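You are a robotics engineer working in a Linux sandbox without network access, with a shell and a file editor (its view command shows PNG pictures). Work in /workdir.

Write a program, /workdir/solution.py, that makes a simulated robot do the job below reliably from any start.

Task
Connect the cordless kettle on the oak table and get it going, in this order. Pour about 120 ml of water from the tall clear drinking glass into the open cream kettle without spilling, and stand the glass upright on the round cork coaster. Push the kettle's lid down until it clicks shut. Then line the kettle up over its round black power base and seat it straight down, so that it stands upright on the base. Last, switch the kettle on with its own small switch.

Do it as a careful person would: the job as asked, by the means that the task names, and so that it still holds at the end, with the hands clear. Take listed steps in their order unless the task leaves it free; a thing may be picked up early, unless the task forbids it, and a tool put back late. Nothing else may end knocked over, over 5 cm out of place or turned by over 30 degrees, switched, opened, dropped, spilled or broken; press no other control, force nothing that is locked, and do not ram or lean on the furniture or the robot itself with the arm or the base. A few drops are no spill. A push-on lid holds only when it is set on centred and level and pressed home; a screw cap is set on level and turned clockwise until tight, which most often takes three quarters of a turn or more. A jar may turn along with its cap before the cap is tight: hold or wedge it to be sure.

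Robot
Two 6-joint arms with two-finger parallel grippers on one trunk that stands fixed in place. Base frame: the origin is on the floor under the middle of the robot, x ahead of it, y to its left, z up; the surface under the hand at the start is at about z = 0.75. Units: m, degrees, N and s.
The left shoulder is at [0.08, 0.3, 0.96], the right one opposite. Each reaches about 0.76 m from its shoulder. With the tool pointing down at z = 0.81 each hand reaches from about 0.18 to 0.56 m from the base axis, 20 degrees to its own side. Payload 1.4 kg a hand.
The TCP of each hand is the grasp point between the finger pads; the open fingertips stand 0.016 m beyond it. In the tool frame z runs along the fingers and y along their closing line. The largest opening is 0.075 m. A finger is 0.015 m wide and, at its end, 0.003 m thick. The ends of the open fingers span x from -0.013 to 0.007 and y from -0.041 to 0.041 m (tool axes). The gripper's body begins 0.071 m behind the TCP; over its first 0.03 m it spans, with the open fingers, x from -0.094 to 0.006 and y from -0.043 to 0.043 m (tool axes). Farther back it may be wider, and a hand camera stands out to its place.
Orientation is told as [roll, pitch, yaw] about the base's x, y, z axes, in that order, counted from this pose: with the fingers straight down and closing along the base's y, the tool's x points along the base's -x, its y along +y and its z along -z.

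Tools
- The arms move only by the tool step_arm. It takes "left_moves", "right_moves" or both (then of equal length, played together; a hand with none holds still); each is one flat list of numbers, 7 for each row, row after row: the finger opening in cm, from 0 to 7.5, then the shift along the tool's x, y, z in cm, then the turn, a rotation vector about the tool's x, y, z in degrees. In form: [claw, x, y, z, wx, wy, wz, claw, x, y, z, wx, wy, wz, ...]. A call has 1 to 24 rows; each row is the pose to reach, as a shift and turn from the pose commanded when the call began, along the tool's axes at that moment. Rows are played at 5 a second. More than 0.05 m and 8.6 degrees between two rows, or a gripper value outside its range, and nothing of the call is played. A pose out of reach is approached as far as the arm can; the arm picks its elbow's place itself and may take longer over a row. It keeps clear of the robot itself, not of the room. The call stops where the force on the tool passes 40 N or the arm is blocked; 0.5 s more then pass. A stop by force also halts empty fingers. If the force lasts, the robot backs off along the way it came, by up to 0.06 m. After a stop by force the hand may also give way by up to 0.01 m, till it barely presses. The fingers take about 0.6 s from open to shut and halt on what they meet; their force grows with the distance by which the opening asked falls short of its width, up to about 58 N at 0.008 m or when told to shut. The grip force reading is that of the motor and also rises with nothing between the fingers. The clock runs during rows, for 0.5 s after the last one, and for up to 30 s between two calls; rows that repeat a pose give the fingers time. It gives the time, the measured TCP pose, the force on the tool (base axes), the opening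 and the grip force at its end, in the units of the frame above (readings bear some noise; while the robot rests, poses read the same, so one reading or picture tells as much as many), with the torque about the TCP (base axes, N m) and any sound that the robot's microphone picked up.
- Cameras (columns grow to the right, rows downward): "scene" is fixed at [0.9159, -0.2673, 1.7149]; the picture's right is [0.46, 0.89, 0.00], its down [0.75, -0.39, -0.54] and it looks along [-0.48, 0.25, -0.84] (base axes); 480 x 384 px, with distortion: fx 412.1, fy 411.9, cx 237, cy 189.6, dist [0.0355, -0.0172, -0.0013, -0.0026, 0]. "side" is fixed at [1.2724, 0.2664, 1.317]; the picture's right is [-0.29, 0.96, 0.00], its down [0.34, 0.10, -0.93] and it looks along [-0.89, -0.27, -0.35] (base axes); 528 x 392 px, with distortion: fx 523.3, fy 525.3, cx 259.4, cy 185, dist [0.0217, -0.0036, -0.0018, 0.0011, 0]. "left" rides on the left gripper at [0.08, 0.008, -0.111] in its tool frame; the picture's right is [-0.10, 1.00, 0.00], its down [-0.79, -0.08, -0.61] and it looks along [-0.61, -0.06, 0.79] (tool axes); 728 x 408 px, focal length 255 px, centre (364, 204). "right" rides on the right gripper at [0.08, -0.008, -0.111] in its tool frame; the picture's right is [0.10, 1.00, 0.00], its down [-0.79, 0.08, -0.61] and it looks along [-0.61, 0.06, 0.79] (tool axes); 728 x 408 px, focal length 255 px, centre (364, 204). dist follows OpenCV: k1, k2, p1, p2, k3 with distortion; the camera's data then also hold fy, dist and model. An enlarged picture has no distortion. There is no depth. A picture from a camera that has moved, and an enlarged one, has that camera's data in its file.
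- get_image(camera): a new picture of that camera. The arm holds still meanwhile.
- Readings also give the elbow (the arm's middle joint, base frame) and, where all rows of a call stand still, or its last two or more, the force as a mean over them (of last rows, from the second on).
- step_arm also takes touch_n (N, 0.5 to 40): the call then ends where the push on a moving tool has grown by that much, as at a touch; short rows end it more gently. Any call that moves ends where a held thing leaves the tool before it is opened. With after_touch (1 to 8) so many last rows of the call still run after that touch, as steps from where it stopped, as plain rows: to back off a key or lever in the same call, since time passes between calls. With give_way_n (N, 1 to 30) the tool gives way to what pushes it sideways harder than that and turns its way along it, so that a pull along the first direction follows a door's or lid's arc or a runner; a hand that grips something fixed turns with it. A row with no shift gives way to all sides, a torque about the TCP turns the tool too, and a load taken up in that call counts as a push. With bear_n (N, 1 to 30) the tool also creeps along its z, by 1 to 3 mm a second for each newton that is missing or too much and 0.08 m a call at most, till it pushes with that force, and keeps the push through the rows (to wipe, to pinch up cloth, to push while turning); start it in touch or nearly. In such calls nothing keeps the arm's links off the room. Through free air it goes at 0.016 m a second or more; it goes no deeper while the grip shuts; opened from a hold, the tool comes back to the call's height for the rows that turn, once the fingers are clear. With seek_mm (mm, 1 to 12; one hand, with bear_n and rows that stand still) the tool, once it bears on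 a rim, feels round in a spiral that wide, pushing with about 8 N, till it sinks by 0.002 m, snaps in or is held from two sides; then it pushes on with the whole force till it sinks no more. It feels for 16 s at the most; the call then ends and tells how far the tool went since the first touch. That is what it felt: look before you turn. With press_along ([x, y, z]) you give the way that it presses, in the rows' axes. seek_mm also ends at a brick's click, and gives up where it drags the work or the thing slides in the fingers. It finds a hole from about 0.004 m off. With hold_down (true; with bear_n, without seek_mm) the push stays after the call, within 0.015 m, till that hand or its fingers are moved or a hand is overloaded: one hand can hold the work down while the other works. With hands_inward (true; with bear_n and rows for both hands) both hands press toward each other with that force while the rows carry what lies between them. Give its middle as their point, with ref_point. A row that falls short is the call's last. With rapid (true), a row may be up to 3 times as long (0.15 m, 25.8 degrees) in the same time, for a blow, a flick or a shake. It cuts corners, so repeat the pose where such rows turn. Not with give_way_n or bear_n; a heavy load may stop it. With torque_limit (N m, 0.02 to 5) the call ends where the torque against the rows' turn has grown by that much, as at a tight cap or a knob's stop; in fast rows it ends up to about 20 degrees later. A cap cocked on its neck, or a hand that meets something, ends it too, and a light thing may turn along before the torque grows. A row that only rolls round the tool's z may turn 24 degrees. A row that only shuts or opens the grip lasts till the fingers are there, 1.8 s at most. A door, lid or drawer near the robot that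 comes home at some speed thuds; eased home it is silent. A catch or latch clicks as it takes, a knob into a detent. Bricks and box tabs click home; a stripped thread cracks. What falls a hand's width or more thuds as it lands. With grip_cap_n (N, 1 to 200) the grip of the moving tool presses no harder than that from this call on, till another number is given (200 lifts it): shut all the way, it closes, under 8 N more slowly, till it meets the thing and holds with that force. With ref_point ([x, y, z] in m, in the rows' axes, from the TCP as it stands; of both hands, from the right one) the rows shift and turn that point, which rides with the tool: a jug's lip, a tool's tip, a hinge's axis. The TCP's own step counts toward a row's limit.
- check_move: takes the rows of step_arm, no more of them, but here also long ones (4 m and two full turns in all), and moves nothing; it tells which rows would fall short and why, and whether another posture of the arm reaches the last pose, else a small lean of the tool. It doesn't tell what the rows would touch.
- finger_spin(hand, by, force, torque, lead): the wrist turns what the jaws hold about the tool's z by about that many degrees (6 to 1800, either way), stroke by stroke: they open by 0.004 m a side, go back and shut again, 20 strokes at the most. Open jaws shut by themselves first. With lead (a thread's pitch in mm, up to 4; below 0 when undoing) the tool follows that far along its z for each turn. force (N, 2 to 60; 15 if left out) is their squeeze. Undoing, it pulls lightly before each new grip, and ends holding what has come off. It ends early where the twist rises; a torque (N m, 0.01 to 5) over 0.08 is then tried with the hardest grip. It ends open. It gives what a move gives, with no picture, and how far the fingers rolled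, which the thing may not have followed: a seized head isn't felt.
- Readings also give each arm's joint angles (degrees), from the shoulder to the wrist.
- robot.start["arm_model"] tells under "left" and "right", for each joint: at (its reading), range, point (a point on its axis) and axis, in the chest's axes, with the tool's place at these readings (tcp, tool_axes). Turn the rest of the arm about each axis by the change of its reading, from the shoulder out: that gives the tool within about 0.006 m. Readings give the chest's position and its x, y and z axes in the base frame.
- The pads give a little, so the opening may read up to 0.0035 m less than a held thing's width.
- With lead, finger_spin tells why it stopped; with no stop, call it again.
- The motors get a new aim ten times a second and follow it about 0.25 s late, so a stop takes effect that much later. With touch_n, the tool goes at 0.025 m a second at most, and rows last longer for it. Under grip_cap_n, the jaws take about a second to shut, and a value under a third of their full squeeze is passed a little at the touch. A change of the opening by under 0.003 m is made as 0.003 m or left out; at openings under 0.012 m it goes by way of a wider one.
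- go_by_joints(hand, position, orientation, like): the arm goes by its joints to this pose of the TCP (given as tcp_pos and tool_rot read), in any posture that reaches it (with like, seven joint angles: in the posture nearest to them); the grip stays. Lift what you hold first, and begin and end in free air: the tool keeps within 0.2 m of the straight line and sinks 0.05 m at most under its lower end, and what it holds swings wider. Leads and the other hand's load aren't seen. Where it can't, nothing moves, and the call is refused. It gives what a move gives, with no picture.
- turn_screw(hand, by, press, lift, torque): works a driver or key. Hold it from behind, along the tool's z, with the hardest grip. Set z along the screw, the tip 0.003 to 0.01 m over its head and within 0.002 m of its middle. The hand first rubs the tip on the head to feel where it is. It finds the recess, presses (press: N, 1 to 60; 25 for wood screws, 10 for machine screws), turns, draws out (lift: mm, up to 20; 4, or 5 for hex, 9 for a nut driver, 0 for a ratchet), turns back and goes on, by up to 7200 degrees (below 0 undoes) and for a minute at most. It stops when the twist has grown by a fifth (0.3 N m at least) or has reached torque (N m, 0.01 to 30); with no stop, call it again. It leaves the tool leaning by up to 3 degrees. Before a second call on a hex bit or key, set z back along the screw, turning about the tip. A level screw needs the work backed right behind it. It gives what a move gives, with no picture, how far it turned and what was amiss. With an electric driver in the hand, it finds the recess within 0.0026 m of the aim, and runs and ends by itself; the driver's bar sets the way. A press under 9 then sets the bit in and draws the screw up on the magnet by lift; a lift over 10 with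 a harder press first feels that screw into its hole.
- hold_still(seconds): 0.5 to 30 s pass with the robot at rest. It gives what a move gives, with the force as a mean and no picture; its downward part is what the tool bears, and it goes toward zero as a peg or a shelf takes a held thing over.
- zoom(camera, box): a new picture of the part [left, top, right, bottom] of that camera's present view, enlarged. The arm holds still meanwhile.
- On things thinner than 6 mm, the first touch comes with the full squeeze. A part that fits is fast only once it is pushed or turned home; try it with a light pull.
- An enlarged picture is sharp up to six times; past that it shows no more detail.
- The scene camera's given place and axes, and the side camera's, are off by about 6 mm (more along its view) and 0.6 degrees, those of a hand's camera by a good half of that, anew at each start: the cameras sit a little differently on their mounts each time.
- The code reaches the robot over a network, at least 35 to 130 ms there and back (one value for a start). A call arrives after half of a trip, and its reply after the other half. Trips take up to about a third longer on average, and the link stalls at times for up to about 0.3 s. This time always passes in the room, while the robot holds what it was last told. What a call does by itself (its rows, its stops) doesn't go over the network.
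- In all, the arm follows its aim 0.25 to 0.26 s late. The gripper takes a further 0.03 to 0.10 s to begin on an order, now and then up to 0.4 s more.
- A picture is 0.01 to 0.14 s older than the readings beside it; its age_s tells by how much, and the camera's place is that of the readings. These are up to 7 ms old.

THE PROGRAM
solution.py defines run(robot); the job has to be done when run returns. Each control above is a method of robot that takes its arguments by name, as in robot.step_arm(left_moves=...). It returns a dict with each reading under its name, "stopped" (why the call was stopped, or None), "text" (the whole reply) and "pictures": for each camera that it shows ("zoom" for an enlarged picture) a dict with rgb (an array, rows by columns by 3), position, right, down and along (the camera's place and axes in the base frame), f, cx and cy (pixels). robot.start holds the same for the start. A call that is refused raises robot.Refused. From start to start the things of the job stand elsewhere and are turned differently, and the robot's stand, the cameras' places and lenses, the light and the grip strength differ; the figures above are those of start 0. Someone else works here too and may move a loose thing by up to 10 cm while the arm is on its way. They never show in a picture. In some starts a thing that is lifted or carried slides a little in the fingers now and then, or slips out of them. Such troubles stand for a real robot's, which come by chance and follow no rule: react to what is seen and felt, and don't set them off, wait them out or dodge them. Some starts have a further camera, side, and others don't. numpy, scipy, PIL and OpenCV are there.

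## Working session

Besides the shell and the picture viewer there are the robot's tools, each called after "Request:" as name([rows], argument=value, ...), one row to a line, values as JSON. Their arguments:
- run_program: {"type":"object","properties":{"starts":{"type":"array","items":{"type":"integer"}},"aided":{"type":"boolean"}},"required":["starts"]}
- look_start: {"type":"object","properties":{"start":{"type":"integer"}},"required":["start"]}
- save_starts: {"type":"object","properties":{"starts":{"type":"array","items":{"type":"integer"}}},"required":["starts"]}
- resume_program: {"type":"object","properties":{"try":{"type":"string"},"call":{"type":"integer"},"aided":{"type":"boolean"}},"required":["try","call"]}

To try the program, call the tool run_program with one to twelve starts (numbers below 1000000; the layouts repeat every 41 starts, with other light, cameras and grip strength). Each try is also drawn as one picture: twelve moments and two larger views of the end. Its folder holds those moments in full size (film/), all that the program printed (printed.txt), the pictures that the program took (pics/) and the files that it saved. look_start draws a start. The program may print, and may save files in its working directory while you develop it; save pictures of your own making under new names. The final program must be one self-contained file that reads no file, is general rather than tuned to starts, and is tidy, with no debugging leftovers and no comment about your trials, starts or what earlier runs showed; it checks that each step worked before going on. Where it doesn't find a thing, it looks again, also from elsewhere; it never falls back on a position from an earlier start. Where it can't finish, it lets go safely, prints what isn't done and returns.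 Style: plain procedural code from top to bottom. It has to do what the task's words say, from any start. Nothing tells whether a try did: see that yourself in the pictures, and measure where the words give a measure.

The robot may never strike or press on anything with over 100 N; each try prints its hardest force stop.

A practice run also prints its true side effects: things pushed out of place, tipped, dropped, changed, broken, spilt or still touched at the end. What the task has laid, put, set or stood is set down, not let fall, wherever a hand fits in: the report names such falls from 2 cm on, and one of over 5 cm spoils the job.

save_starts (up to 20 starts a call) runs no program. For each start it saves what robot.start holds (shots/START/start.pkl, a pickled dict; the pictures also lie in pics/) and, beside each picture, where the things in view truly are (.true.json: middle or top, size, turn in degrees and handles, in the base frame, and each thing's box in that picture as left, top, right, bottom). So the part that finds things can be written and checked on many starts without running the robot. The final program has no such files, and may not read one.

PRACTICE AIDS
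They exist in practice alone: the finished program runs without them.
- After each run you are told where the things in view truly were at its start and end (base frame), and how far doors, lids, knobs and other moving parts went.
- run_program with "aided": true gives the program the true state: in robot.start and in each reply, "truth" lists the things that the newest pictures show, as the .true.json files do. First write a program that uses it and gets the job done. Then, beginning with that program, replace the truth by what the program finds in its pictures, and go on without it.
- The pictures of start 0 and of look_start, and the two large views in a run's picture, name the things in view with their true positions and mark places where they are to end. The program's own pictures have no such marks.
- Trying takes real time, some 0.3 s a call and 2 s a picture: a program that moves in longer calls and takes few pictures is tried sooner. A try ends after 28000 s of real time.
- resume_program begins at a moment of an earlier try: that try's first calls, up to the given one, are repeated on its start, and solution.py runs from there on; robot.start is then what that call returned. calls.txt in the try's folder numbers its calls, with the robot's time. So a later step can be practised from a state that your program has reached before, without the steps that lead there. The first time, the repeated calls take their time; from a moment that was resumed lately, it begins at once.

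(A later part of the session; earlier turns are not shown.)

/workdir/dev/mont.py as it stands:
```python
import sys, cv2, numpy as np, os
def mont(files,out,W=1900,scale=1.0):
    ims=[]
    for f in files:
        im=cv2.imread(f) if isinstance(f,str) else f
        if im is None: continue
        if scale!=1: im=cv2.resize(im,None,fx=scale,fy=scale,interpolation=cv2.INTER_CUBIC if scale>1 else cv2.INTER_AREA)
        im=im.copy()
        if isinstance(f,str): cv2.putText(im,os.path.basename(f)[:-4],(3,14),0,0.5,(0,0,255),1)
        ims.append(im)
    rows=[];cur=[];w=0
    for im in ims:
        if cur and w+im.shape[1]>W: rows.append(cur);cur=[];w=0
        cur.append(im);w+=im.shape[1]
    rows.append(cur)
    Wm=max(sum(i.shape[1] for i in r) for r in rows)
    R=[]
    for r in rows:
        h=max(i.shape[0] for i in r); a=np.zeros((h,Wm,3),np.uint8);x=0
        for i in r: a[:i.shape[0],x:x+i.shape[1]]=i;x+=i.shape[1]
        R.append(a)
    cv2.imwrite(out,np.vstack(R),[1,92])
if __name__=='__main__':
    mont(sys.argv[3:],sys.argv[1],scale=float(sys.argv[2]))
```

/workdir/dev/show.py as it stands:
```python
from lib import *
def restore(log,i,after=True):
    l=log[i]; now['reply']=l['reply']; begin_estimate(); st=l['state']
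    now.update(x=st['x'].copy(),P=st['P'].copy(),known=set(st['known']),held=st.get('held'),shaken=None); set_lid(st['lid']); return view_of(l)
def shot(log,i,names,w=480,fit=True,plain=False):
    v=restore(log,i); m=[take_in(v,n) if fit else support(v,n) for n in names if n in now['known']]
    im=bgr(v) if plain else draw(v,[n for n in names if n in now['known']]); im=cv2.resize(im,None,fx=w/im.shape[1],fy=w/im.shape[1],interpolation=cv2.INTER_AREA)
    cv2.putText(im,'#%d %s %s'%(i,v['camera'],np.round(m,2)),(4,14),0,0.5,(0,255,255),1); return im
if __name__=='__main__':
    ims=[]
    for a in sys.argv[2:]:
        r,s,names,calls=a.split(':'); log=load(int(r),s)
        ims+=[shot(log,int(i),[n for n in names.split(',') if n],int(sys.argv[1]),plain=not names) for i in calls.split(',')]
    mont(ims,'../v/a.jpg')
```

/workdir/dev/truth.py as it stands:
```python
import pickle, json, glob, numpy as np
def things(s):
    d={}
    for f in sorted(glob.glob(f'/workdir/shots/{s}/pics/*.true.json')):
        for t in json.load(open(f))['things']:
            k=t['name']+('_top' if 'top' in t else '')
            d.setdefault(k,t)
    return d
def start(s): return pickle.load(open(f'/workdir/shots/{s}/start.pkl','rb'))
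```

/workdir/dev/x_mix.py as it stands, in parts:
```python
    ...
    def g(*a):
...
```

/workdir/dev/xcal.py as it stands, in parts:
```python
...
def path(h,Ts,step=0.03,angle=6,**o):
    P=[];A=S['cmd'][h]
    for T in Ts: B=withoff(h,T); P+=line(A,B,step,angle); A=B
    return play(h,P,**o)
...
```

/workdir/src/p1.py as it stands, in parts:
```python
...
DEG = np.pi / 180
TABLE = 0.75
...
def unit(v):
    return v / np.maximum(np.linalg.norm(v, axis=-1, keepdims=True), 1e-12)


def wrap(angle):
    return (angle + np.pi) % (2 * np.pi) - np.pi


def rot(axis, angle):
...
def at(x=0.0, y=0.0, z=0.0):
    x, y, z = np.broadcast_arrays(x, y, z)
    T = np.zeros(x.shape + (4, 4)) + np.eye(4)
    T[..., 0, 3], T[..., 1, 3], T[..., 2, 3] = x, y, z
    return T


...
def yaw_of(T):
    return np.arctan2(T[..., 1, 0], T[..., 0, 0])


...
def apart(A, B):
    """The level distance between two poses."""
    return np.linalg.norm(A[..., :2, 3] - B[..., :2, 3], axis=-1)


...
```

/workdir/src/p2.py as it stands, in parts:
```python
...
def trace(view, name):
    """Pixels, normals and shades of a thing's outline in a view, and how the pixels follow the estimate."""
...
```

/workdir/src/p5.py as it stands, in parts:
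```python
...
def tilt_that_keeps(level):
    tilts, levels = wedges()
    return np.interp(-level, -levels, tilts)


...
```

View /workdir/v/a.jpg

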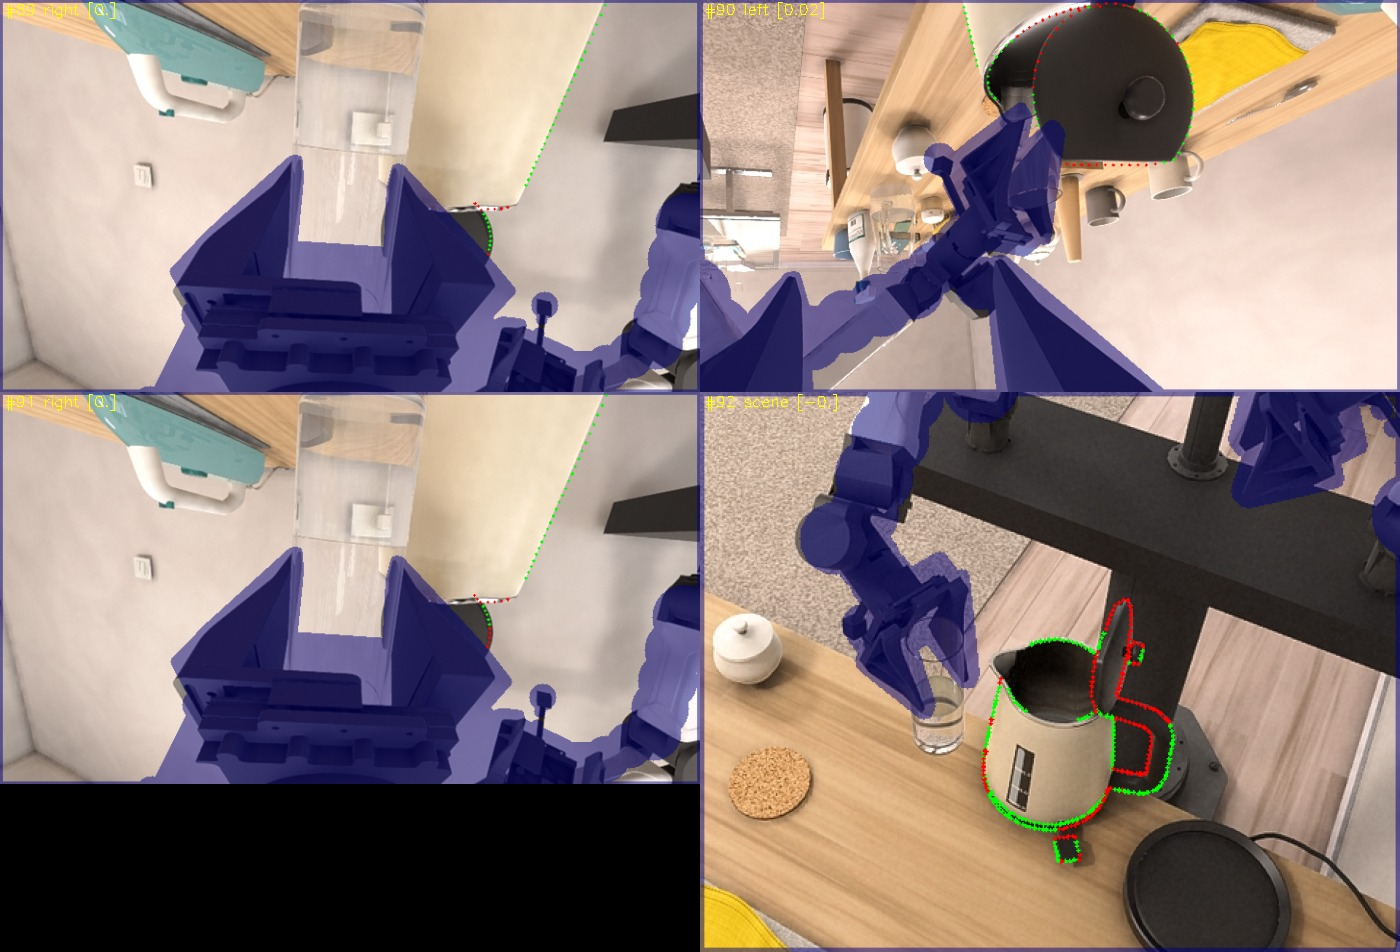

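```bash
cd /workdir; awk '/dev drop/{f=1} f' runs/031_start33/trace.txt | grep -vE "learn_trim|find (coaster|glass|bowl)" | cut -c1-200 | head -14; grep -E "find base|observe base" runs/031_start33/trace.txt | head -3 | cut -c1-200;  awk '/dev drop/{f=1} f' runs/031_start12/trace.txt | grep -E "base" | cut -c1-200 | head -8
```

```text
#186 266s carry RAISED RuntimeError('dev drop') 
#189 271s let_go 
#198 278s find kettle True ri:0.27 sc:-0.07 sc:-0.10 sc:0.40 sc:0.34 le:0.26 ri:0.33 ri:0.45 est [0.466 0.238 0.768] y178 t14.7 | true err [2. 2.] foot 0.743 y177 t14.0 age 0
#198 278s find base False le:-0.40 sc:-0.09 sc:-0.15 le:0.11 ri:0.11 ri:0.00 sc:-0.13 sc:-0.15 est [0.453 0.352 0.75 ] y0 t0.0 | true err [1. 4.] foot 0.750 y3 t0.0 age 0
#205 290s find base True le:0.01 sc:-0.29 sc:-0.28 le:0.10 ri:0.00 ri:0.00 sc:-0.08 sc:-0.10 est [0.452 0.342 0.75 ] y0 t0.0 | true err [-0. -6.] foot 0.750 y3 t0.0 age 0
#209 296s find base False le:-0.00 sc:-0.07 sc:-0.27 ri:-0.24 le:-0.29 le:0.00 ri:0.04 sc:0.00 est [0.452 0.342 0.75 ] y0 t0.0 | true err [-0. -6.] foot 0.750 y3 t0.0 age 0
#209 296s observe RAISED RuntimeError('the base is not where it was') ri:0.00 le:-0.00 sc:-0.07 sc:-0.27 ri:-0.24 le:-0.29 le:0.00 ri:0.04 sc:0.00
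#218 304s find kettle True le:0.27 ri:0.32 ri:0.43 sc:0.40 sc:0.35 est [0.466 0.238 0.768] y178 t14.6 | true err [2. 3.] foot 0.743 y177 t14.0 age 0
#218 304s find base False le:-0.41 sc:-0.09 sc:-0.16 le:0.12 ri:0.11 ri:0.00 sc:-0.08 sc:-0.12 est [0.452 0.341 0.75 ] y0 t0.0 | true err [ 0. -7.] foot 0.750 y3 t0.0 age 0
#225 312s find base False le:0.11 sc:-0.02 sc:-0.08 le:0.11 ri:0.00 ri:0.00 sc:-0.04 sc:-0.10 est [0.452 0.342 0.75 ] y0 t0.0 | true err [ 0. -6.] foot 0.750 y3 t0.0 age 0
#234 321s find kettle True le:0.27 ri:0.30 ri:0.43 sc:0.39 sc:0.35 est [0.466 0.239 0.767] y178 t14.5 | true err [2. 3.] foot 0.743 y177 t14.0 age 0
#234 321s find base False le:-0.40 sc:-0.19 sc:-0.16 le:-0.37 ri:0.02 ri:0.06 sc:-0.19 sc:-0.16 est [0.453 0.341 0.75 ] y0 t0.0 | true err [ 1. -7.] foot 0.750 y3 t0.0 age 0
#241 329s find base False le:0.02 sc:-0.29 sc:-0.27 le:0.13 ri:0.00 ri:0.00 sc:-0.03 sc:-0.08 est [0.453 0.341 0.75 ] y0 t0.0 | true err [ 1. -7.] foot 0.750 y3 t0.0 age 0
#15 14s find base True sc:0.28 sc:0.27 le:0.28 ri:0.41 ri:0.38 est [0.45  0.349 0.75 ] y0 t0.0 | true err [-2.  1.] foot 0.750 y3 t0.0 age 0
#160 232s find base True le:0.28 ri:0.41 ri:0.36 sc:0.33 sc:0.30 est [0.454 0.352 0.75 ] y0 t0.0 | true err [2. 4.] foot 0.750 y3 t0.0 age 0
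#162 240s observe base 1mm ri:0.23 est [0.453 0.353 0.75 ] y0 t0.0 | true err [1. 5.] foot 0.750 y3 t0.0 age 0
#152 216s find base True ri:0.15 sc:0.00 sc:0.00 sc:0.27 sc:-0.17 le:-0.26 ri:0.18 ri:0.01 est [0.542 0.304 0.75 ] y0 t0.0 | true err [3. 5.] foot 0.750 y-147 t0.0 age 0
#156 223s find base False ri:-0.30 sc:0.00 ri:-0.24 le:0.18 sc:0.00 ri:-0.20 le:0.18 sc:0.00 est [0.543 0.301 0.75 ] y0 t0.0 | true err [4. 2.] foot 0.750 y-147 t0.0 age 0
#156 223s observe RAISED RuntimeError('the base is not where it was') ri:-0.22 le:0.19 sc:0.00 sc:0.00 ri:-0.57 le:-0.42 le:0.18 ri:-0.30 sc:0.00 ri:-0.24 le:0.18 sc:0.00 ri:-0.20 le:0.18 sc:0.00
#165 230s find base True le:-0.34 ri:0.11 ri:-0.01 ri:0.08 ri:-0.03 le:-0.29 sc:0.16 sc:-0.00 est [0.544 0.3   0.75 ] y0 t0.0 | true err [5. 1.] foot 0.750 y-147 t0.0 age 0
#168 238s observe base 1mm ri:0.03 le:0.19 est [0.544 0.299 0.75 ] y0 t0.0 | true err [5. 0.] foot 0.750 y-147 t0.0 age 0
#187 258s observe base 1mm le:0.00 ri:0.23 sc:0.25 est [0.546 0.299 0.75 ] y0 t0.0 | true err [7. 0.] foot 0.750 y-147 t0.0 age 0
#191 263s observe base 0mm le:0.02 ri:0.16 sc:0.23 est [0.546 0.299 0.75 ] y0 t0.0 | true err [7. 0.] foot 0.750 y-147 t0.0 age 0
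#197 268s observe base 0mm le:0.16 ri:0.21 sc:0.23 est [0.546 0.299 0.75 ] y0 t0.0 | true err [7. 0.] foot 0.750 y-147 t0.0 age 0
```

```bash
cd /workdir/dev; sed -n '190,212p' ../runs/031_start33/calls.txt | cut -c1-80; python show.py 700 31:33:base:194,195,198,207 31:12:base:154,155
```

```text
190 272.8 s step_arm
191 275.8 s step_arm
192 277.1 s step_arm
193 278.3 s step_arm
194 278.4 s get_image
195 278.5 s get_image
196 278.7 s zoom
197 278.8 s zoom
198 278.9 s zoom
199 288.4 s step_arm
200 290.0 s step_arm
201 290.1 s get_image
202 290.2 s get_image
203 290.4 s zoom
204 290.5 s zoom
205 290.7 s zoom
206 295.9 s step_arm
207 296.0 s zoom
208 296.1 s zoom
209 296.3 s zoom
210 299.0 s step_arm
211 301.5 s step_arm
212 302.7 s step_arm
```

View /workdir/v/a.jpg

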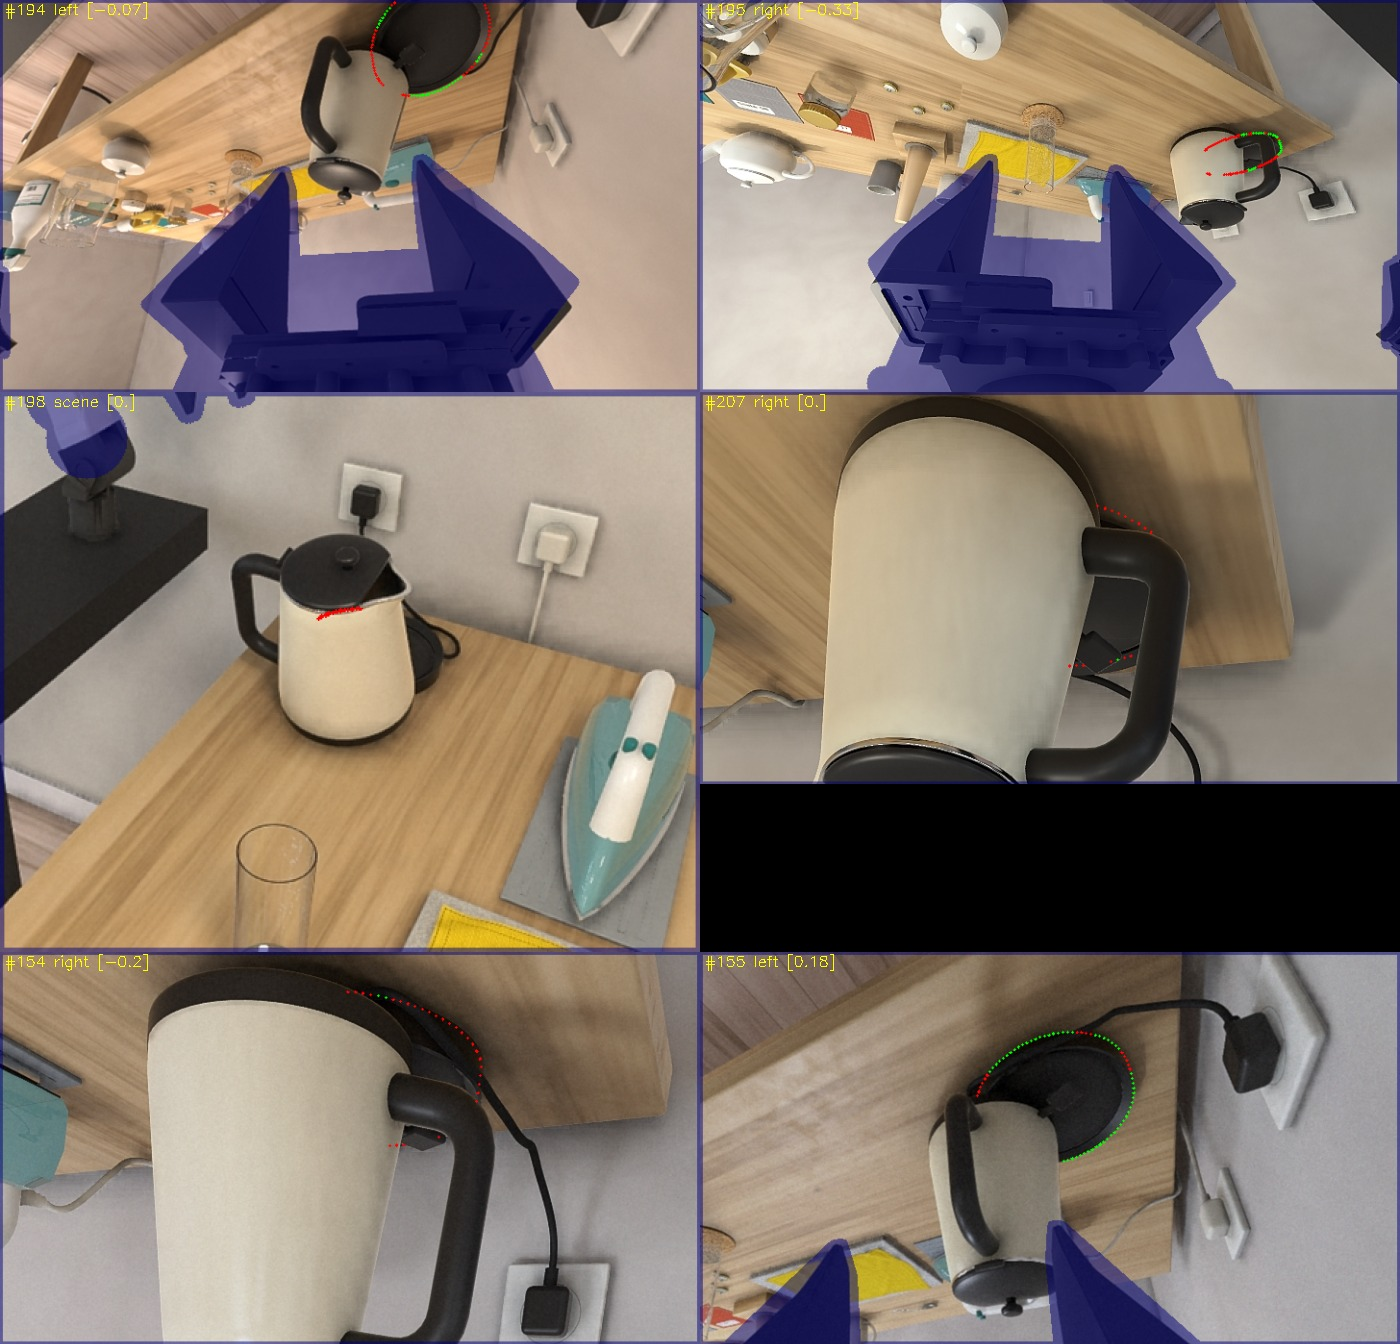

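```bash
cd /workdir; for s in 35 15; do echo == $s; grep -E "grasp|RAISED|see_lid|tip_glass" runs/031_start$s/trace.txt | cut -c1-110; grep -E "observe kettle [0-9]{2,}mm|carry W 0.0" runs/031_start$s/trace.txt | sed 's/le:.*est/est/; s/| true err/|/; s/foot//; s/age.*//' | head -24; done
```

```text
== 35
#21 14s see_lid 82
#33 51s grasp left kettle grip [120.   1. 108.] down 30.1 roll 0.2 w 0.0224
#51 78s grasp left kettle grip [120.  -0. 110.] down 30.0 roll -0.0 w 0.0224
#68 101s grasp left kettle grip [120.  -3. 110.] down 30.1 roll -0.1 w 0.0221
#85 122s grasp left kettle grip [122.  -0. 105.] down 45.3 roll -0.2 w 0.0227
#120 170s grasp left kettle grip [121.  -1. 107.] down 30.2 roll -0.0 w 0.0224
#137 190s grasp left kettle grip [120.  -1. 107.] down 45.1 roll 0.1 w 0.0224
#154 210s grasp left kettle grip [121.  -0. 107.] down 45.2 roll -0.0 w 0.0227
#171 231s grasp left kettle grip [121.  -1. 107.] down 45.1 roll 0.0 w 0.0224
#191 257s grasp right glass grip [ 1.  0. 97.] down 24.3 roll 0.3 w 0.0589
#208 286s tip_glass [123.  -35.   84.2] tipped 84.1 predicted 41.0
#223 313s tip_glass [116.  -45.   85.5] tipped 85.8 predicted 30.7
#238 339s tip_glass [116.  -45.   87.2] tipped 87.3 predicted 30.9
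#253 366s tip_glass [123. -45.  88.] tipped 87.9 predicted 32.3
#274 389s see_lid 82
#288 404s see_lid 0
#299 417s grasp left kettle grip [121.  -1. 108.] down 45.2 roll -0.0 w 0.0227
#316 437s grasp left kettle grip [122.   0. 105.] down 45.2 roll -0.1 w 0.0227
#333 456s grasp left kettle grip [123.  -0. 105.] down 45.4 roll -0.1 w 0.0227
#350 476s grasp left kettle grip [121.  -1. 106.] down 45.4 roll -0.1 w 0.0227
#373 502s grasp left kettle grip [ 76.   1. 135.] down 51.8 roll -1.1 w 0.0202
#381 514s carry RAISED RuntimeError('dev drop') 
#409 571s grasp left kettle grip [ 69.  -4. 138.] down 50.7 roll 0.4 w 0.0202
#35 58s carry W 0.0 lag 7mm est [0.478 0.023 0.748] y95 t0.7 | [-23.  -6.]  0.750 y113 t0.0 
#40 62s observe kettle 67mm est [0.513 0.032 0.75 ] y113 t0.0 | [1. 1.]  0.750 y113 t0.0 
#52 80s carry W 0.0 lag 5mm est [0.48  0.024 0.747] y96 t1.4 | [-22.  -7.]  0.750 y111 t0.0 
#57 84s observe kettle 59mm est [0.512 0.032 0.75 ] y111 t0.0 | [1. 1.]  0.750 y111 t0.0 
#69 102s carry W 0.0 lag 5mm est [0.483 0.026 0.747] y96 t1.5 | [-21.  -6.]  0.750 y109 t0.0 
#74 106s observe kettle 52mm est [0.512 0.033 0.75 ] y109 t0.0 | [1. 2.]  0.750 y109 t0.0 
#86 124s carry W 0.0 lag 8mm est [0.49  0.028 0.746] y98 t1.4 | [-15.  -4.]  0.750 y107 t0.0 
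#91 128s observe kettle 39mm est [0.512 0.033 0.75 ] y108 t0.0 | [1. 0.]  0.750 y108 t0.0 
#121 171s carry W 0.0 lag 6mm est [0.485 0.026 0.747] y97 t1.4 | [-19.  -7.]  0.750 y107 t0.0 
#126 175s observe kettle 45mm est [0.51  0.033 0.75 ] y108 t0.0 | [-1.  1.]  0.750 y108 t0.0 
#138 192s carry W 0.0 lag 6mm est [0.488 0.026 0.748] y98 t1.0 | [-16.  -6.]  0.750 y107 t0.0 
#143 196s observe kettle 40mm est [0.51  0.032 0.75 ] y108 t0.0 | [-1. -0.]  0.750 y107 t0.0 
#155 212s carry W 0.0 lag 9mm est [0.489 0.029 0.747] y98 t1.3 | [-15.  -4.]  0.750 y106 t0.0 
#160 216s observe kettle 35mm est [0.509 0.032 0.75 ] y106 t0.0 | [-0.  0.]  0.750 y106 t0.0 
#172 233s carry W 0.0 lag 8mm est [0.49  0.028 0.747] y98 t1.1 | [-15.  -5.]  0.750 y106 t0.0 
#177 236s observe kettle 34mm est [0.508 0.032 0.75 ] y106 t0.0 | [-0.  0.]  0.750 y106 t0.0 
#264 382s carry W 0.0 lag 13mm est [ 0.581 -0.232  0.758] y-24 t0.1 | [-3.  4.]  0.756 y130 t1.0 
#300 419s carry W 0.0 lag 10mm est [0.49  0.031 0.745] y97 t1.7 | [-15.  -3.]  0.750 y105 t0.0 
#305 423s observe kettle 32mm est [0.508 0.033 0.75 ] y105 t0.0 | [-1.  1.]  0.750 y105 t0.0 
#317 438s carry W 0.0 lag 10mm est [0.492 0.031 0.747] y98 t1.5 | [-13.  -2.]  0.750 y105 t0.0 
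#322 442s observe kettle 30mm est [0.508 0.033 0.75 ] y105 t0.0 | [-1.  1.]  0.750 y105 t0.0 
#334 458s carry W 0.0 lag 10mm est [0.488 0.029 0.747] y97 t1.3 | [-15.  -3.]  0.750 y105 t0.0 
#339 462s observe kettle 34mm est [0.507 0.033 0.75 ] y106 t0.0 | [-1.  1.]  0.750 y105 t0.0 
#351 478s carry W 0.0 lag 9mm est [0.489 0.03  0.746] y97 t1.5 | [-15.  -3.]  0.750 y105 t0.0 
== 15
#18 14s see_lid 82
#31 46s grasp left kettle grip [120.   1. 108.] down 45.2 roll -0.0 w 0.0224
#49 75s grasp left kettle grip [121.  -1. 108.] down 30.3 roll -0.4 w 0.0224
#66 97s grasp left kettle grip [121.  -1. 108.] down 30.2 roll -0.0 w 0.0224
#83 120s grasp left kettle grip [122.  -1. 108.] down 30.2 roll -0.2 w 0.0224
#114 162s grasp left kettle grip [122.   0. 107.] down 30.4 roll -0.2 w 0.0227
#131 185s grasp left kettle grip [122.   1. 106.] down 30.6 roll -0.4 w 0.0227
#148 207s grasp left kettle grip [122.   0. 106.] down 30.2 roll -0.3 w 0.0227
#165 229s grasp left kettle grip [121.   0. 108.] down 30.1 roll -0.3 w 0.0224
#186 257s grasp right glass grip [  1.   1. 100.] down 23.8 roll 0.1 w 0.0584
#203 289s tip_glass [123. -35.  84.] tipped 83.9 predicted 41.9
#218 316s tip_glass [123.  -35.   84.9] tipped 84.9 predicted 32.6
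#238 341s see_lid 82
#253 358s see_lid 0
#265 372s grasp left kettle grip [121.   1. 107.] down 30.1 roll -0.2 w 0.0227
#282 393s grasp left kettle grip [122.   1. 107.] down 30.5 roll -0.3 w 0.0227
#299 413s grasp left kettle grip [121.   0. 107.] down 30.3 roll 0.0 w 0.0227
#316 434s grasp left kettle grip [121.  -1. 107.] down 30.1 roll -0.3 w 0.0227
#339 461s grasp left kettle grip [ 77.   2. 133.] down 52.4 roll -1.5 w 0.0199
#347 473s carry RAISED RuntimeError('dev drop') 
#370 506s grasp left kettle grip [121.   2. 111.] down 45.1 roll -0.8 w 0.0227
#394 539s grasp left kettle grip [ 72.   3. 137.] down 51.2 roll -0.7 w 0.0203
#33 54s carry W 0.0 lag 6mm est [0.473 0.023 0.746] y96 t1.7 | [-26.  -5.]  0.750 y110 t0.0 
#38 58s observe kettle 57mm est [0.504 0.03  0.75 ] y110 t0.0 | [-5.  1.]  0.750 y110 t0.0 
#50 76s carry W 0.0 lag 5mm est [0.476 0.024 0.747] y96 t1.7 | [-26.  -7.]  0.750 y107 t0.0 
#55 80s observe kettle 50mm est [0.504 0.03  0.75 ] y108 t0.0 | [-6.  1.]  0.750 y107 t0.0 
#67 99s carry W 0.0 lag 5mm est [0.477 0.023 0.748] y96 t1.3 | [-25.  -7.]  0.750 y107 t0.0 
#72 103s observe kettle 48mm est [0.504 0.03  0.75 ] y107 t0.0 | [-6. -0.]  0.750 y107 t0.0 
#84 122s carry W 0.0 lag 4mm est [0.476 0.022 0.748] y96 t1.2 | [-26.  -7.]  0.750 y107 t0.0 
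#89 126s observe kettle 49mm est [0.504 0.03  0.75 ] y107 t0.0 | [-6.  0.]  0.750 y107 t0.0 
#115 164s carry W 0.0 lag 6mm est [0.479 0.023 0.748] y96 t1.1 | [-24.  -7.]  0.750 y107 t0.0 
#120 168s observe kettle 46mm est [0.505 0.03  0.75 ] y107 t0.0 | [-6.  0.]  0.750 y107 t0.0 
#132 187s carry W 0.0 lag 6mm est [0.479 0.023 0.748] y96 t0.9 | [-24.  -7.]  0.750 y107 t0.0 
#137 191s observe kettle 46mm est [0.504 0.03  0.75 ] y107 t0.0 | [-6.  0.]  0.750 y107 t0.0 
#149 209s carry W 0.0 lag 6mm est [0.478 0.023 0.749] y96 t1.0 | [-23.  -6.]  0.750 y106 t0.0 
#154 213s observe kettle 46mm est [0.504 0.03  0.75 ] y107 t0.0 | [-6.  1.]  0.750 y106 t0.0 
#166 230s carry W 0.0 lag 5mm est [0.478 0.024 0.748] y96 t1.4 | [-23.  -7.]  0.750 y106 t0.0 
#171 234s observe kettle 45mm est [0.504 0.03  0.75 ] y107 t0.0 | [-5.  1.]  0.750 y106 t0.0 
#229 333s carry W 0.0 lag 10mm est [ 0.605 -0.334  0.756] y-24 t0.1 | [-3. -1.]  0.756 y76 t0.0 
#266 373s carry W 0.0 lag 6mm est [0.479 0.023 0.749] y96 t0.8 | [-23.  -7.]  0.750 y107 t0.0 
#271 378s observe kettle 45mm est [0.503 0.03  0.75 ] y107 t0.0 | [-6.  0.]  0.750 y107 t0.0 
#283 394s carry W 0.0 lag 5mm est [0.478 0.024 0.747] y96 t1.5 | [-24.  -7.]  0.750 y107 t0.0 
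#288 398s observe kettle 45mm est [0.503 0.029 0.75 ] y107 t0.0 | [-6. -1.]  0.750 y107 t0.0 
#300 415s carry W 0.0 lag 5mm est [0.476 0.024 0.746] y96 t1.9 | [-24.  -6.]  0.750 y107 t0.0 
#305 419s observe kettle 46mm est [0.503 0.03  0.75 ] y107 t0.0 | [-7.  0.]  0.750 y107 t0.0 
#317 435s carry W 0.0 lag 6mm est [0.476 0.024 0.747] y96 t1.6 | [-25.  -6.]  0.750 y107 t0.0 
```

```bash
cd /workdir; grep -E "water_level|level_in_hand|tip_glass|rim_betw|observe_held|carry W [1-4]" runs/031_start35/trace.txt | sed 's/| true err/|/; s/age.*//; s/observe_held.*grip/held grip/' | cut -c1-150 | head -60
```

```text
#22 14s water_level right 79.1 clear 0.76
#192 259s carry W 4.7 lag 38mm est [ 0.404 -0.137  0.78 ] y46 t0.1 | [-2.  1.] foot 0.778 y-166 t1.0 
#194 261s carry W 4.7 lag 37mm est [ 0.411 -0.171  0.807] y45 t0.1 | [-1. -1.] foot 0.805 y-167 t0.0 
#196 264s rim_between_fingers grip 167 clear 0.15
#197 264s held grip [ 1. -0. 98.] down 23.8 roll 0.5 w 0.0589 est [ 0.41  -0.172  0.805] y45 t0.5 | [-3. -1.] foot 0.806 y-167 t0.0 
#198 264s water_level left 79.0 clear 0.59
#198 264s level_in_hand 79.0 (expected 79.1)
#199 268s carry W 4.7 lag 23mm est [ 0.582 -0.078  0.839] y88 t1.0 | [-3. -0.] foot 0.837 y-121 t0.0 
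#202 272s carry W 4.7 lag 41mm est [ 0.618 -0.136  0.96 ] y56 t72.7 | [-2. -1.] foot 0.916 y-138 t72.0 
#203 275s carry W 3.5 lag 33mm est [ 0.617 -0.135  0.99 ] y43 t83.0 | [-2.  1.] foot 0.945 y-142 t82.0 
#205 278s carry W 3.5 lag 33mm est [ 0.617 -0.136  0.993] y41 t84.1 | [-2. -0.] foot 0.949 y-143 t84.0 
#208 286s carry W 3.8 lag 18mm est [ 0.582 -0.077  0.837] y88 t1.2 | [-3. -1.] foot 0.835 y-120 t1.0 
#208 286s tip_glass [123.  -35.   84.2] tipped 84.1 predicted 41.0
#209 289s carry W 3.8 lag 25mm est [ 0.412 -0.17   0.812] y46 t0.3 | [-2. -0.] foot 0.812 y-163 t1.0 
#212 292s held grip [ 2. -0. 98.] down 24.4 roll 0.3 w 0.0582 est [ 0.412 -0.169  0.813] y46 t0.9 | [-3. -0.] foot 0.812 y-163 t1.0 
#213 292s water_level left 38.4 clear 0.32
#213 292s level_in_hand 38.4 (expected 41.0)
#214 295s carry W 3.8 lag 22mm est [ 0.567 -0.086  0.838] y71 t1.4 | [-4.  1.] foot 0.836 y-138 t1.0 
#217 300s carry W 3.8 lag 23mm est [ 0.595 -0.15   0.993] y35 t80.2 | [-4.  1.] foot 0.950 y-148 t78.0 
#218 302s carry W 3.5 lag 24mm est [ 0.594 -0.15   1.003] y31 t84.6 | [-4. -0.] foot 0.960 y-149 t82.0 
#220 304s carry W 3.5 lag 24mm est [ 0.595 -0.151  1.008] y30 t85.8 | [-4. -1.] foot 0.964 y-150 t84.0 
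#223 313s carry W 3.5 lag 17mm est [ 0.57  -0.085  0.84 ] y71 t1.5 | [-2. -1.] foot 0.836 y-136 t3.0 
#223 313s tip_glass [116.  -45.   85.5] tipped 85.8 predicted 30.7
#224 315s carry W 3.5 lag 26mm est [ 0.412 -0.169  0.808] y45 t0.2 | [-4. -1.] foot 0.806 y-162 t3.0 
#227 318s held grip [ 1. -0. 98.] down 27.1 roll 0.4 w 0.0582 est [ 0.416 -0.165  0.808] y45 t2.6 | [-3.  0.] foot 0.806 y-162 t3.0 
#228 318s water_level left 38.3 clear 0.67
#228 318s level_in_hand 38.3 (expected 30.7)
#229 322s carry W 3.5 lag 22mm est [ 0.568 -0.09   0.836] y71 t0.8 | [-4.  2.] foot 0.833 y-137 t1.0 
#232 326s carry W 3.5 lag 21mm est [ 0.596 -0.151  0.993] y36 t80.0 | [-6.  2.] foot 0.946 y-147 t77.0 
#233 328s carry W 3.5 lag 22mm est [ 0.595 -0.149  1.011] y29 t86.4 | [-7.  1.] foot 0.964 y-149 t84.0 
#235 331s carry W 3.5 lag 21mm est [ 0.596 -0.149  1.014] y29 t87.3 | [-6.  1.] foot 0.967 y-149 t84.0 
#238 339s carry W 3.5 lag 17mm est [ 0.57  -0.086  0.84 ] y71 t1.4 | [-3. -3.] foot 0.832 y-135 t4.0 
#238 339s tip_glass [116.  -45.   87.2] tipped 87.3 predicted 30.9
#239 342s carry W 3.5 lag 21mm est [ 0.411 -0.169  0.809] y60 t0.4 | [-4. -3.] foot 0.803 y-146 t4.0 
#242 345s held grip [-1. -0. 99.] down 30.4 roll 0.4 w 0.0582 est [ 0.414 -0.161  0.808] y60 t3.3 | [-3.  1.] foot 0.803 y-146 t4.0 
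#243 345s water_level left 34.8 clear 0.44
#243 345s level_in_hand 34.8 (expected 30.9)
#244 348s carry W 3.5 lag 19mm est [ 0.583 -0.081  0.837] y77 t0.8 | [-4.  4.] foot 0.833 y-129 t1.0 
#247 352s carry W 3.5 lag 33mm est [ 0.619 -0.137  0.985] y42 t80.9 | [-5.  3.] foot 0.939 y-142 t79.0 
#248 355s carry W 3.5 lag 30mm est [ 0.618 -0.135  1.008] y35 t87.5 | [-6.  3.] foot 0.962 y-144 t86.0 
#250 358s carry W 3.5 lag 30mm est [ 0.618 -0.136  1.008] y35 t87.9 | [-6.  3.] foot 0.962 y-144 t86.0 
#253 366s carry W 3.6 lag 15mm est [ 0.584 -0.076  0.84 ] y78 t1.6 | [-3.  1.] foot 0.834 y-128 t2.0 
#253 366s tip_glass [123. -45.  88.] tipped 87.9 predicted 32.3
#254 368s carry W 3.6 lag 18mm est [ 0.413 -0.167  0.811] y61 t0.3 | [-3. -0.] foot 0.807 y-146 t3.0 
#256 372s rim_between_fingers grip 163 clear 0.14
#257 372s held grip [-3. -0. 99.] down 32.3 roll 0.5 w 0.0582 est [ 0.415 -0.162  0.811] y61 t2.2 | [-2.  2.] foot 0.807 y-146 t3.0 
#258 372s water_level left 28.0 clear 0.45
#258 372s level_in_hand 28.0 (expected 32.3)
#261 378s carry W 3.6 lag 21mm est [ 0.591 -0.236  0.793] y-24 t1.1 | [-3.  5.] foot 0.789 y130 t2.0 
#263 378s held grip [-3. -0. 98.] down 32.5 roll 0.4 w 0.0582 est [ 0.592 -0.236  0.795] y-24 t1.4 | [-2.  5.] foot 0.789 y130 t2.0 
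#374 505s carry W 11.3 lag 86mm est [0.498 0.036 0.775] y105 t2.1 | [-2.  3.] foot 0.765 y105 t3.0 
#376 505s held grip [ 79.   1. 135.] down 51.7 roll -1.0 w 0.0202 est [0.498 0.035 0.773] y105 t2.6 | [-2.  2.] foot 0.765 y105 t3.0 
#410 575s carry W 11.3 lag 75mm est [0.491 0.172 0.813] y-160 t0.6 | [-6. -2.] foot 0.800 y-160 t6.0 
#412 575s held grip [ 76.  -3. 136.] down 47.7 roll 0.7 w 0.0202 est [0.49  0.175 0.81 ] y-160 t3.7 | [-1.  2.] foot 0.800 y-160 t6.0 
#413 577s carry W 11.3 lag 63mm est [0.434 0.248 0.799] y-136 t1.0 | [-1.  2.] foot 0.793 y-136 t3.0 
#417 577s held grip [ 80.  -3. 134.] down 45.3 roll 1.3 w 0.0202 est [0.432 0.243 0.797] y-136 t3.4 | [-1.  1.] foot 0.793 y-136 t3.0 
#418 580s carry W 11.3 lag 60mm est [0.443 0.251 0.807] y-135 t0.8 | [0. 2.] foot 0.806 y-135 t1.0 
#422 580s held grip [ 80.  -2. 134.] down 45.1 roll 1.5 w 0.0202 est [0.443 0.249 0.807] y-135 t1.0 | [-1.  1.] foot 0.806 y-135 t1.0 
#427 585s held grip [ 81.  -2. 133.] down 45.3 roll 1.4 w 0.0202 est [0.441 0.249 0.765] y-135 t0.5 | [-1.  1.] foot 0.766 y-135 t0.0 
```

```bash
cd /workdir/dev; cat > t_lag.py <<'EOF'
from lib import *
import re
for f in sorted(glob.glob('/workdir/runs/0[23]*_start*/trace.txt')):
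    L=open(f).read().split('\n'); out=[]; tip=None; full=None; down=None
    for l in L:
        m=re.search(r'observe_held.*down ([\d.]+)',l)
        if m: d=float(m.group(1)); dd=0 if down is None else d-down; down=d
        if 'grasp right glass' in l: down=None
        m=re.search(r'tipped ([\d.]+)',l)
        if m: tip=float(m.group(1))
        m=re.search(r'level_in_hand ([\d.]+)',l)
        if m:
            v=float(m.group(1))
            if tip is None: full=v
            else: out.append('%3.0fml lag%4.1f d%4.1f'%((full-v)/48.4*120,tip-tilt_that_keeps(v/1000)/DEG,dd))
    if out and int(f.split('/')[3][:3])>=25: print(f.split('/')[3][:3],f.split('start')[1].split('/')[0].rjust(2),'%.0f'%full,' | '.join(out))
for v in (45,40,35,30,25,20): print(v,'%.1f'%(tilt_that_keeps(v/1000)/DEG),end='; ')
EOF
python t_lag.py
```

```text
027 17 78  98ml lag 1.1 d 2.5 | 119ml lag 1.0 d 0.4
027 18 80 112ml lag-0.1 d-0.9 | 113ml lag 0.3 d 0.2 | 121ml lag 0.0 d-0.7
027  2 80  99ml lag 0.8 d 0.2 | 116ml lag 1.1 d-0.1
027 20 85 110ml lag 0.2 d-0.1 | 129ml lag-0.5 d 0.0
027 21 80  65ml lag 3.3 d 2.5 | 131ml lag 2.1 d 0.8
027 23 79 105ml lag 0.5 d 0.4 | 120ml lag 0.5 d 0.2
027 24 81 105ml lag-0.1 d 6.6 | 113ml lag 0.5 d 3.5 | 112ml lag 0.8 d 0.3 | 117ml lag 1.1 d 0.2
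027 26 78 112ml lag-0.2 d-0.1 | 113ml lag 0.1 d 0.0 | 115ml lag 0.6 d-0.4
027 27 81 107ml lag 0.3 d 0.2 | 116ml lag 0.4 d-0.1
027 28 83 106ml lag 0.6 d 1.2 | 116ml lag 0.7 d 0.6
027 29 78 101ml lag 0.4 d-0.3 | 114ml lag 0.9 d 0.3 | 119ml lag 0.7 d 0.0
027 30 79 105ml lag 0.3 d 0.2 | 119ml lag 0.1 d-0.5
029 28 84  96ml lag 0.8 d-0.4 | 115ml lag 1.2 d 0.1
029 33 83  66ml lag 3.3 d 4.0 | 133ml lag 2.2 d 5.1
029 34 81 102ml lag 1.0 d 0.1 | 120ml lag 0.8 d-0.1
029 35 80 113ml lag-0.1 d 0.0 | 112ml lag 0.5 d-0.6 | 123ml lag 0.0 d-0.1
029 36 81 107ml lag 0.2 d 0.1 | 124ml lag-0.2 d 0.2
029 37 82 103ml lag 0.7 d-0.4 | 107ml lag 1.5 d 0.2 | 121ml lag 1.1 d 0.0
029 39 84 100ml lag 0.7 d 0.5 | 128ml lag-0.3 d 1.3
029  4 80 112ml lag-0.1 d-0.1 | 118ml lag 0.2 d-0.5
029  6 80 109ml lag 0.1 d 0.0 | 111ml lag 0.6 d 0.1 | 120ml lag 0.8 d-0.1
029  7 76  96ml lag 0.7 d-0.2 | 112ml lag 1.1 d 1.1 | 123ml lag 0.9 d-1.1
029  8 82 105ml lag 0.6 d 0.0 | 110ml lag 1.2 d 0.0 | 123ml lag 0.8 d 0.1
029  9 80 114ml lag-0.0 d-0.3 | 116ml lag 0.2 d 0.0
031  1 78 100ml lag 0.5 d 0.1 | 117ml lag 0.7 d-0.2
031 10 78 108ml lag 0.4 d-0.2 | 118ml lag 0.4 d 0.2
031 11 80 109ml lag-0.2 d-0.7 | 117ml lag-0.0 d 0.2
031 12 81  97ml lag 0.9 d 1.5 | 125ml lag 0.4 d 0.2
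031 15 80 106ml lag-0.0 d 0.2 | 118ml lag-0.0 d 0.3
031  3 78  99ml lag 0.9 d 0.2 | 118ml lag 0.9 d-0.4
031 33 83 110ml lag-0.1 d-0.1 | 113ml lag 0.3 d 0.0 | 117ml lag 0.1 d 0.3
031 35 79 101ml lag 0.5 d 0.6 | 101ml lag 2.2 d 2.7 | 110ml lag 2.9 d 3.3 | 126ml lag 2.0 d 1.9
031  4 80 108ml lag-0.0 d 0.0 | 119ml lag-0.1 d 0.0
031  5 82 107ml lag-0.2 d 0.0 | 104ml lag 1.4 d 4.2 | 124ml lag 0.8 d 0.7
031  8 81 101ml lag 0.8 d 0.0 | 121ml lag 0.8 d-0.1
45 82.3; 40 83.3; 35 84.3; 30 85.5; 25 86.7; 20 88.1; 
```

```bash
cd /workdir/dev; cat > t_slide.py <<'EOF'
from lib import *
import re
def P(l):
    m=re.search(r'est \[\s*(\S+)\s+(\S+)\s+(\S+)\s*\] y(\S+) t',l); return at(float(m.group(1)),float(m.group(2)),TABLE)@rot(2,float(m.group(4))*DEG)
def trail(K,E,g,L=0.153,n=30):
    t=np.linspace(0,1,n)[1:]; path=at(*(K[:2,3]+t[:,None]*(E-K)[:2,3]).T,TABLE)@rot(2,yaw_of(K)+wrap(yaw_of(E)-yaw_of(K))*t)
    r=np.hypot(*g); a0=np.arctan2(g[1],g[0]); L=r+0.06**2/r
    pivot=(K@rot(2,a0)@at(r-L))[:2,3]
    for p in (path@at(*g))[:,:2,3]:
        u=unit(p-pivot); pivot=p-L*u
    return at(*(p-r*u),TABLE)@rot(2,np.arctan2(u[1],u[0])-a0)
rows=[]
for f in sorted(glob.glob('/workdir/runs/0[23]*_start*/trace.txt')):
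    if int(f.split('/')[3][:3])<27: continue
    L=open(f).read().split('\n'); K=None; g=None; n=0
    for l in L:
        if re.search(r'(observe|find) kettle',l) and 'est' in l:
            if g is not None and E is not None:
                R=P(l); T=trail(K,E,g)
                if n<2: print(f.split('/')[3][:3],f.split('start')[1].split('/')[0].rjust(2),hand[0],'rim ' if g[0]<0.1 else 'hand','from %4.0f planned %4.0f trail %4.0f real %4.0f'%tuple(yaw_of(np.array([K,E,T,R]))/DEG),'off rigid %2.0f trail %2.0f mm'%(1000*apart(R,E),1000*apart(R,T)))
                n+=1; g=None
            K=P(l)
        m=re.search(r'grasp (\w+) kettle grip \[\s*(\S+)\s+(\S+)\s+(\S+?)\.?\s*\] down (\S+)',l)
        if m: g=np.array([float(m.group(2)),float(m.group(3))])/1000; E=None; hand=m.group(1)
        if 'carry W 11' in l: g=None
        if 'carry W 0.0' in l and g is not None: E=P(l)
EOF
python t_slide.py | awk 'NR%2==0' | head -50
```

```text
027 18 l hand from -125 planned  123 trail  145 real  124 off rigid  2 trail 45 mm
027  2 l hand from  174 planned   95 trail  113 real   96 off rigid  0 trail 37 mm
027 20 l rim  from  -25 planned   69 trail   14 real   66 off rigid  4 trail 51 mm
027 24 l hand from   86 planned   93 trail   95 real   94 off rigid  1 trail  4 mm
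027 26 l hand from  109 planned   93 trail   87 real   91 off rigid  3 trail 10 mm
027 27 l hand from  135 planned   95 trail  112 real  102 off rigid 12 trail 22 mm
027 29 l hand from -163 planned   95 trail  126 real  104 off rigid 14 trail 50 mm
027 30 l hand from   71 planned   94 trail   87 real   91 off rigid  5 trail 10 mm
028 33 l hand from   70 planned   93 trail   81 real   88 off rigid 12 trail 13 mm
028 35 l hand from -172 planned   95 trail  133 real  109 off rigid 19 trail 61 mm
028 36 l rim  from   -8 planned   73 trail   26 real   70 off rigid  2 trail 44 mm
028 37 l rim  from  -17 planned   70 trail    9 real   67 off rigid  4 trail 54 mm
028  5 l rim  from    7 planned   78 trail  -14 real   76 off rigid 10 trail 74 mm
028  8 l hand from  173 planned   92 trail  127 real   92 off rigid  2 trail 75 mm
029 33 l rim  from   -4 planned   73 trail   38 real   72 off rigid  3 trail 35 mm
029 34 r rim  from   15 planned   92 trail   79 real   91 off rigid  2 trail 14 mm
029 35 l hand from  113 planned   96 trail  114 real  113 off rigid 26 trail 12 mm
029 36 l hand from   70 planned   95 trail   86 real   92 off rigid  7 trail 13 mm
029 37 l hand from   68 planned   95 trail   84 real   89 off rigid 11 trail 13 mm
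029  4 l hand from   76 planned   92 trail   77 real   83 off rigid 17 trail 14 mm
029  6 l hand from  116 planned   98 trail  100 real   99 off rigid  4 trail  2 mm
029  7 l hand from   69 planned   95 trail   86 real   92 off rigid  8 trail 12 mm
029  9 l rim  from   -3 planned   77 trail  -23 real   75 off rigid  2 trail 85 mm
030  2 l hand from  174 planned   95 trail  113 real   96 off rigid  1 trail 37 mm
030 28 l hand from   84 planned   93 trail   97 real   98 off rigid  6 trail  4 mm
030 30 l rim  from   -2 planned   73 trail   36 real   71 off rigid  4 trail 34 mm
030 33 l rim  from   -4 planned   74 trail   29 real   72 off rigid  3 trail 42 mm
030 35 l hand from -172 planned   95 trail  130 real  114 off rigid 32 trail 41 mm
030  4 l rim  from   10 planned   77 trail    5 real   76 off rigid  2 trail 64 mm
031  1 l rim  from    0 planned   74 trail   51 real   70 off rigid  8 trail 15 mm
031 10 l hand from  175 planned   95 trail  117 real   96 off rigid  2 trail 47 mm
031 12 l hand from   60 planned   92 trail   81 real   89 off rigid  7 trail 16 mm
031 13 l hand from  103 planned   95 trail  100 real   97 off rigid  4 trail  9 mm
031 15 l hand from  110 planned   96 trail  108 real  108 off rigid 29 trail  3 mm
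031  3 l hand from   73 planned   97 trail   82 real   88 off rigid 22 trail  9 mm
031 33 l hand from   72 planned   93 trail   81 real   88 off rigid 15 trail 10 mm
031 35 l hand from  112 planned   96 trail  111 real  111 off rigid 33 trail  1 mm
031  4 l hand from   76 planned   93 trail   76 real   81 off rigid 29 trail  8 mm
031  5 l hand from   73 planned   93 trail   80 real   91 off rigid  7 trail 20 mm
```

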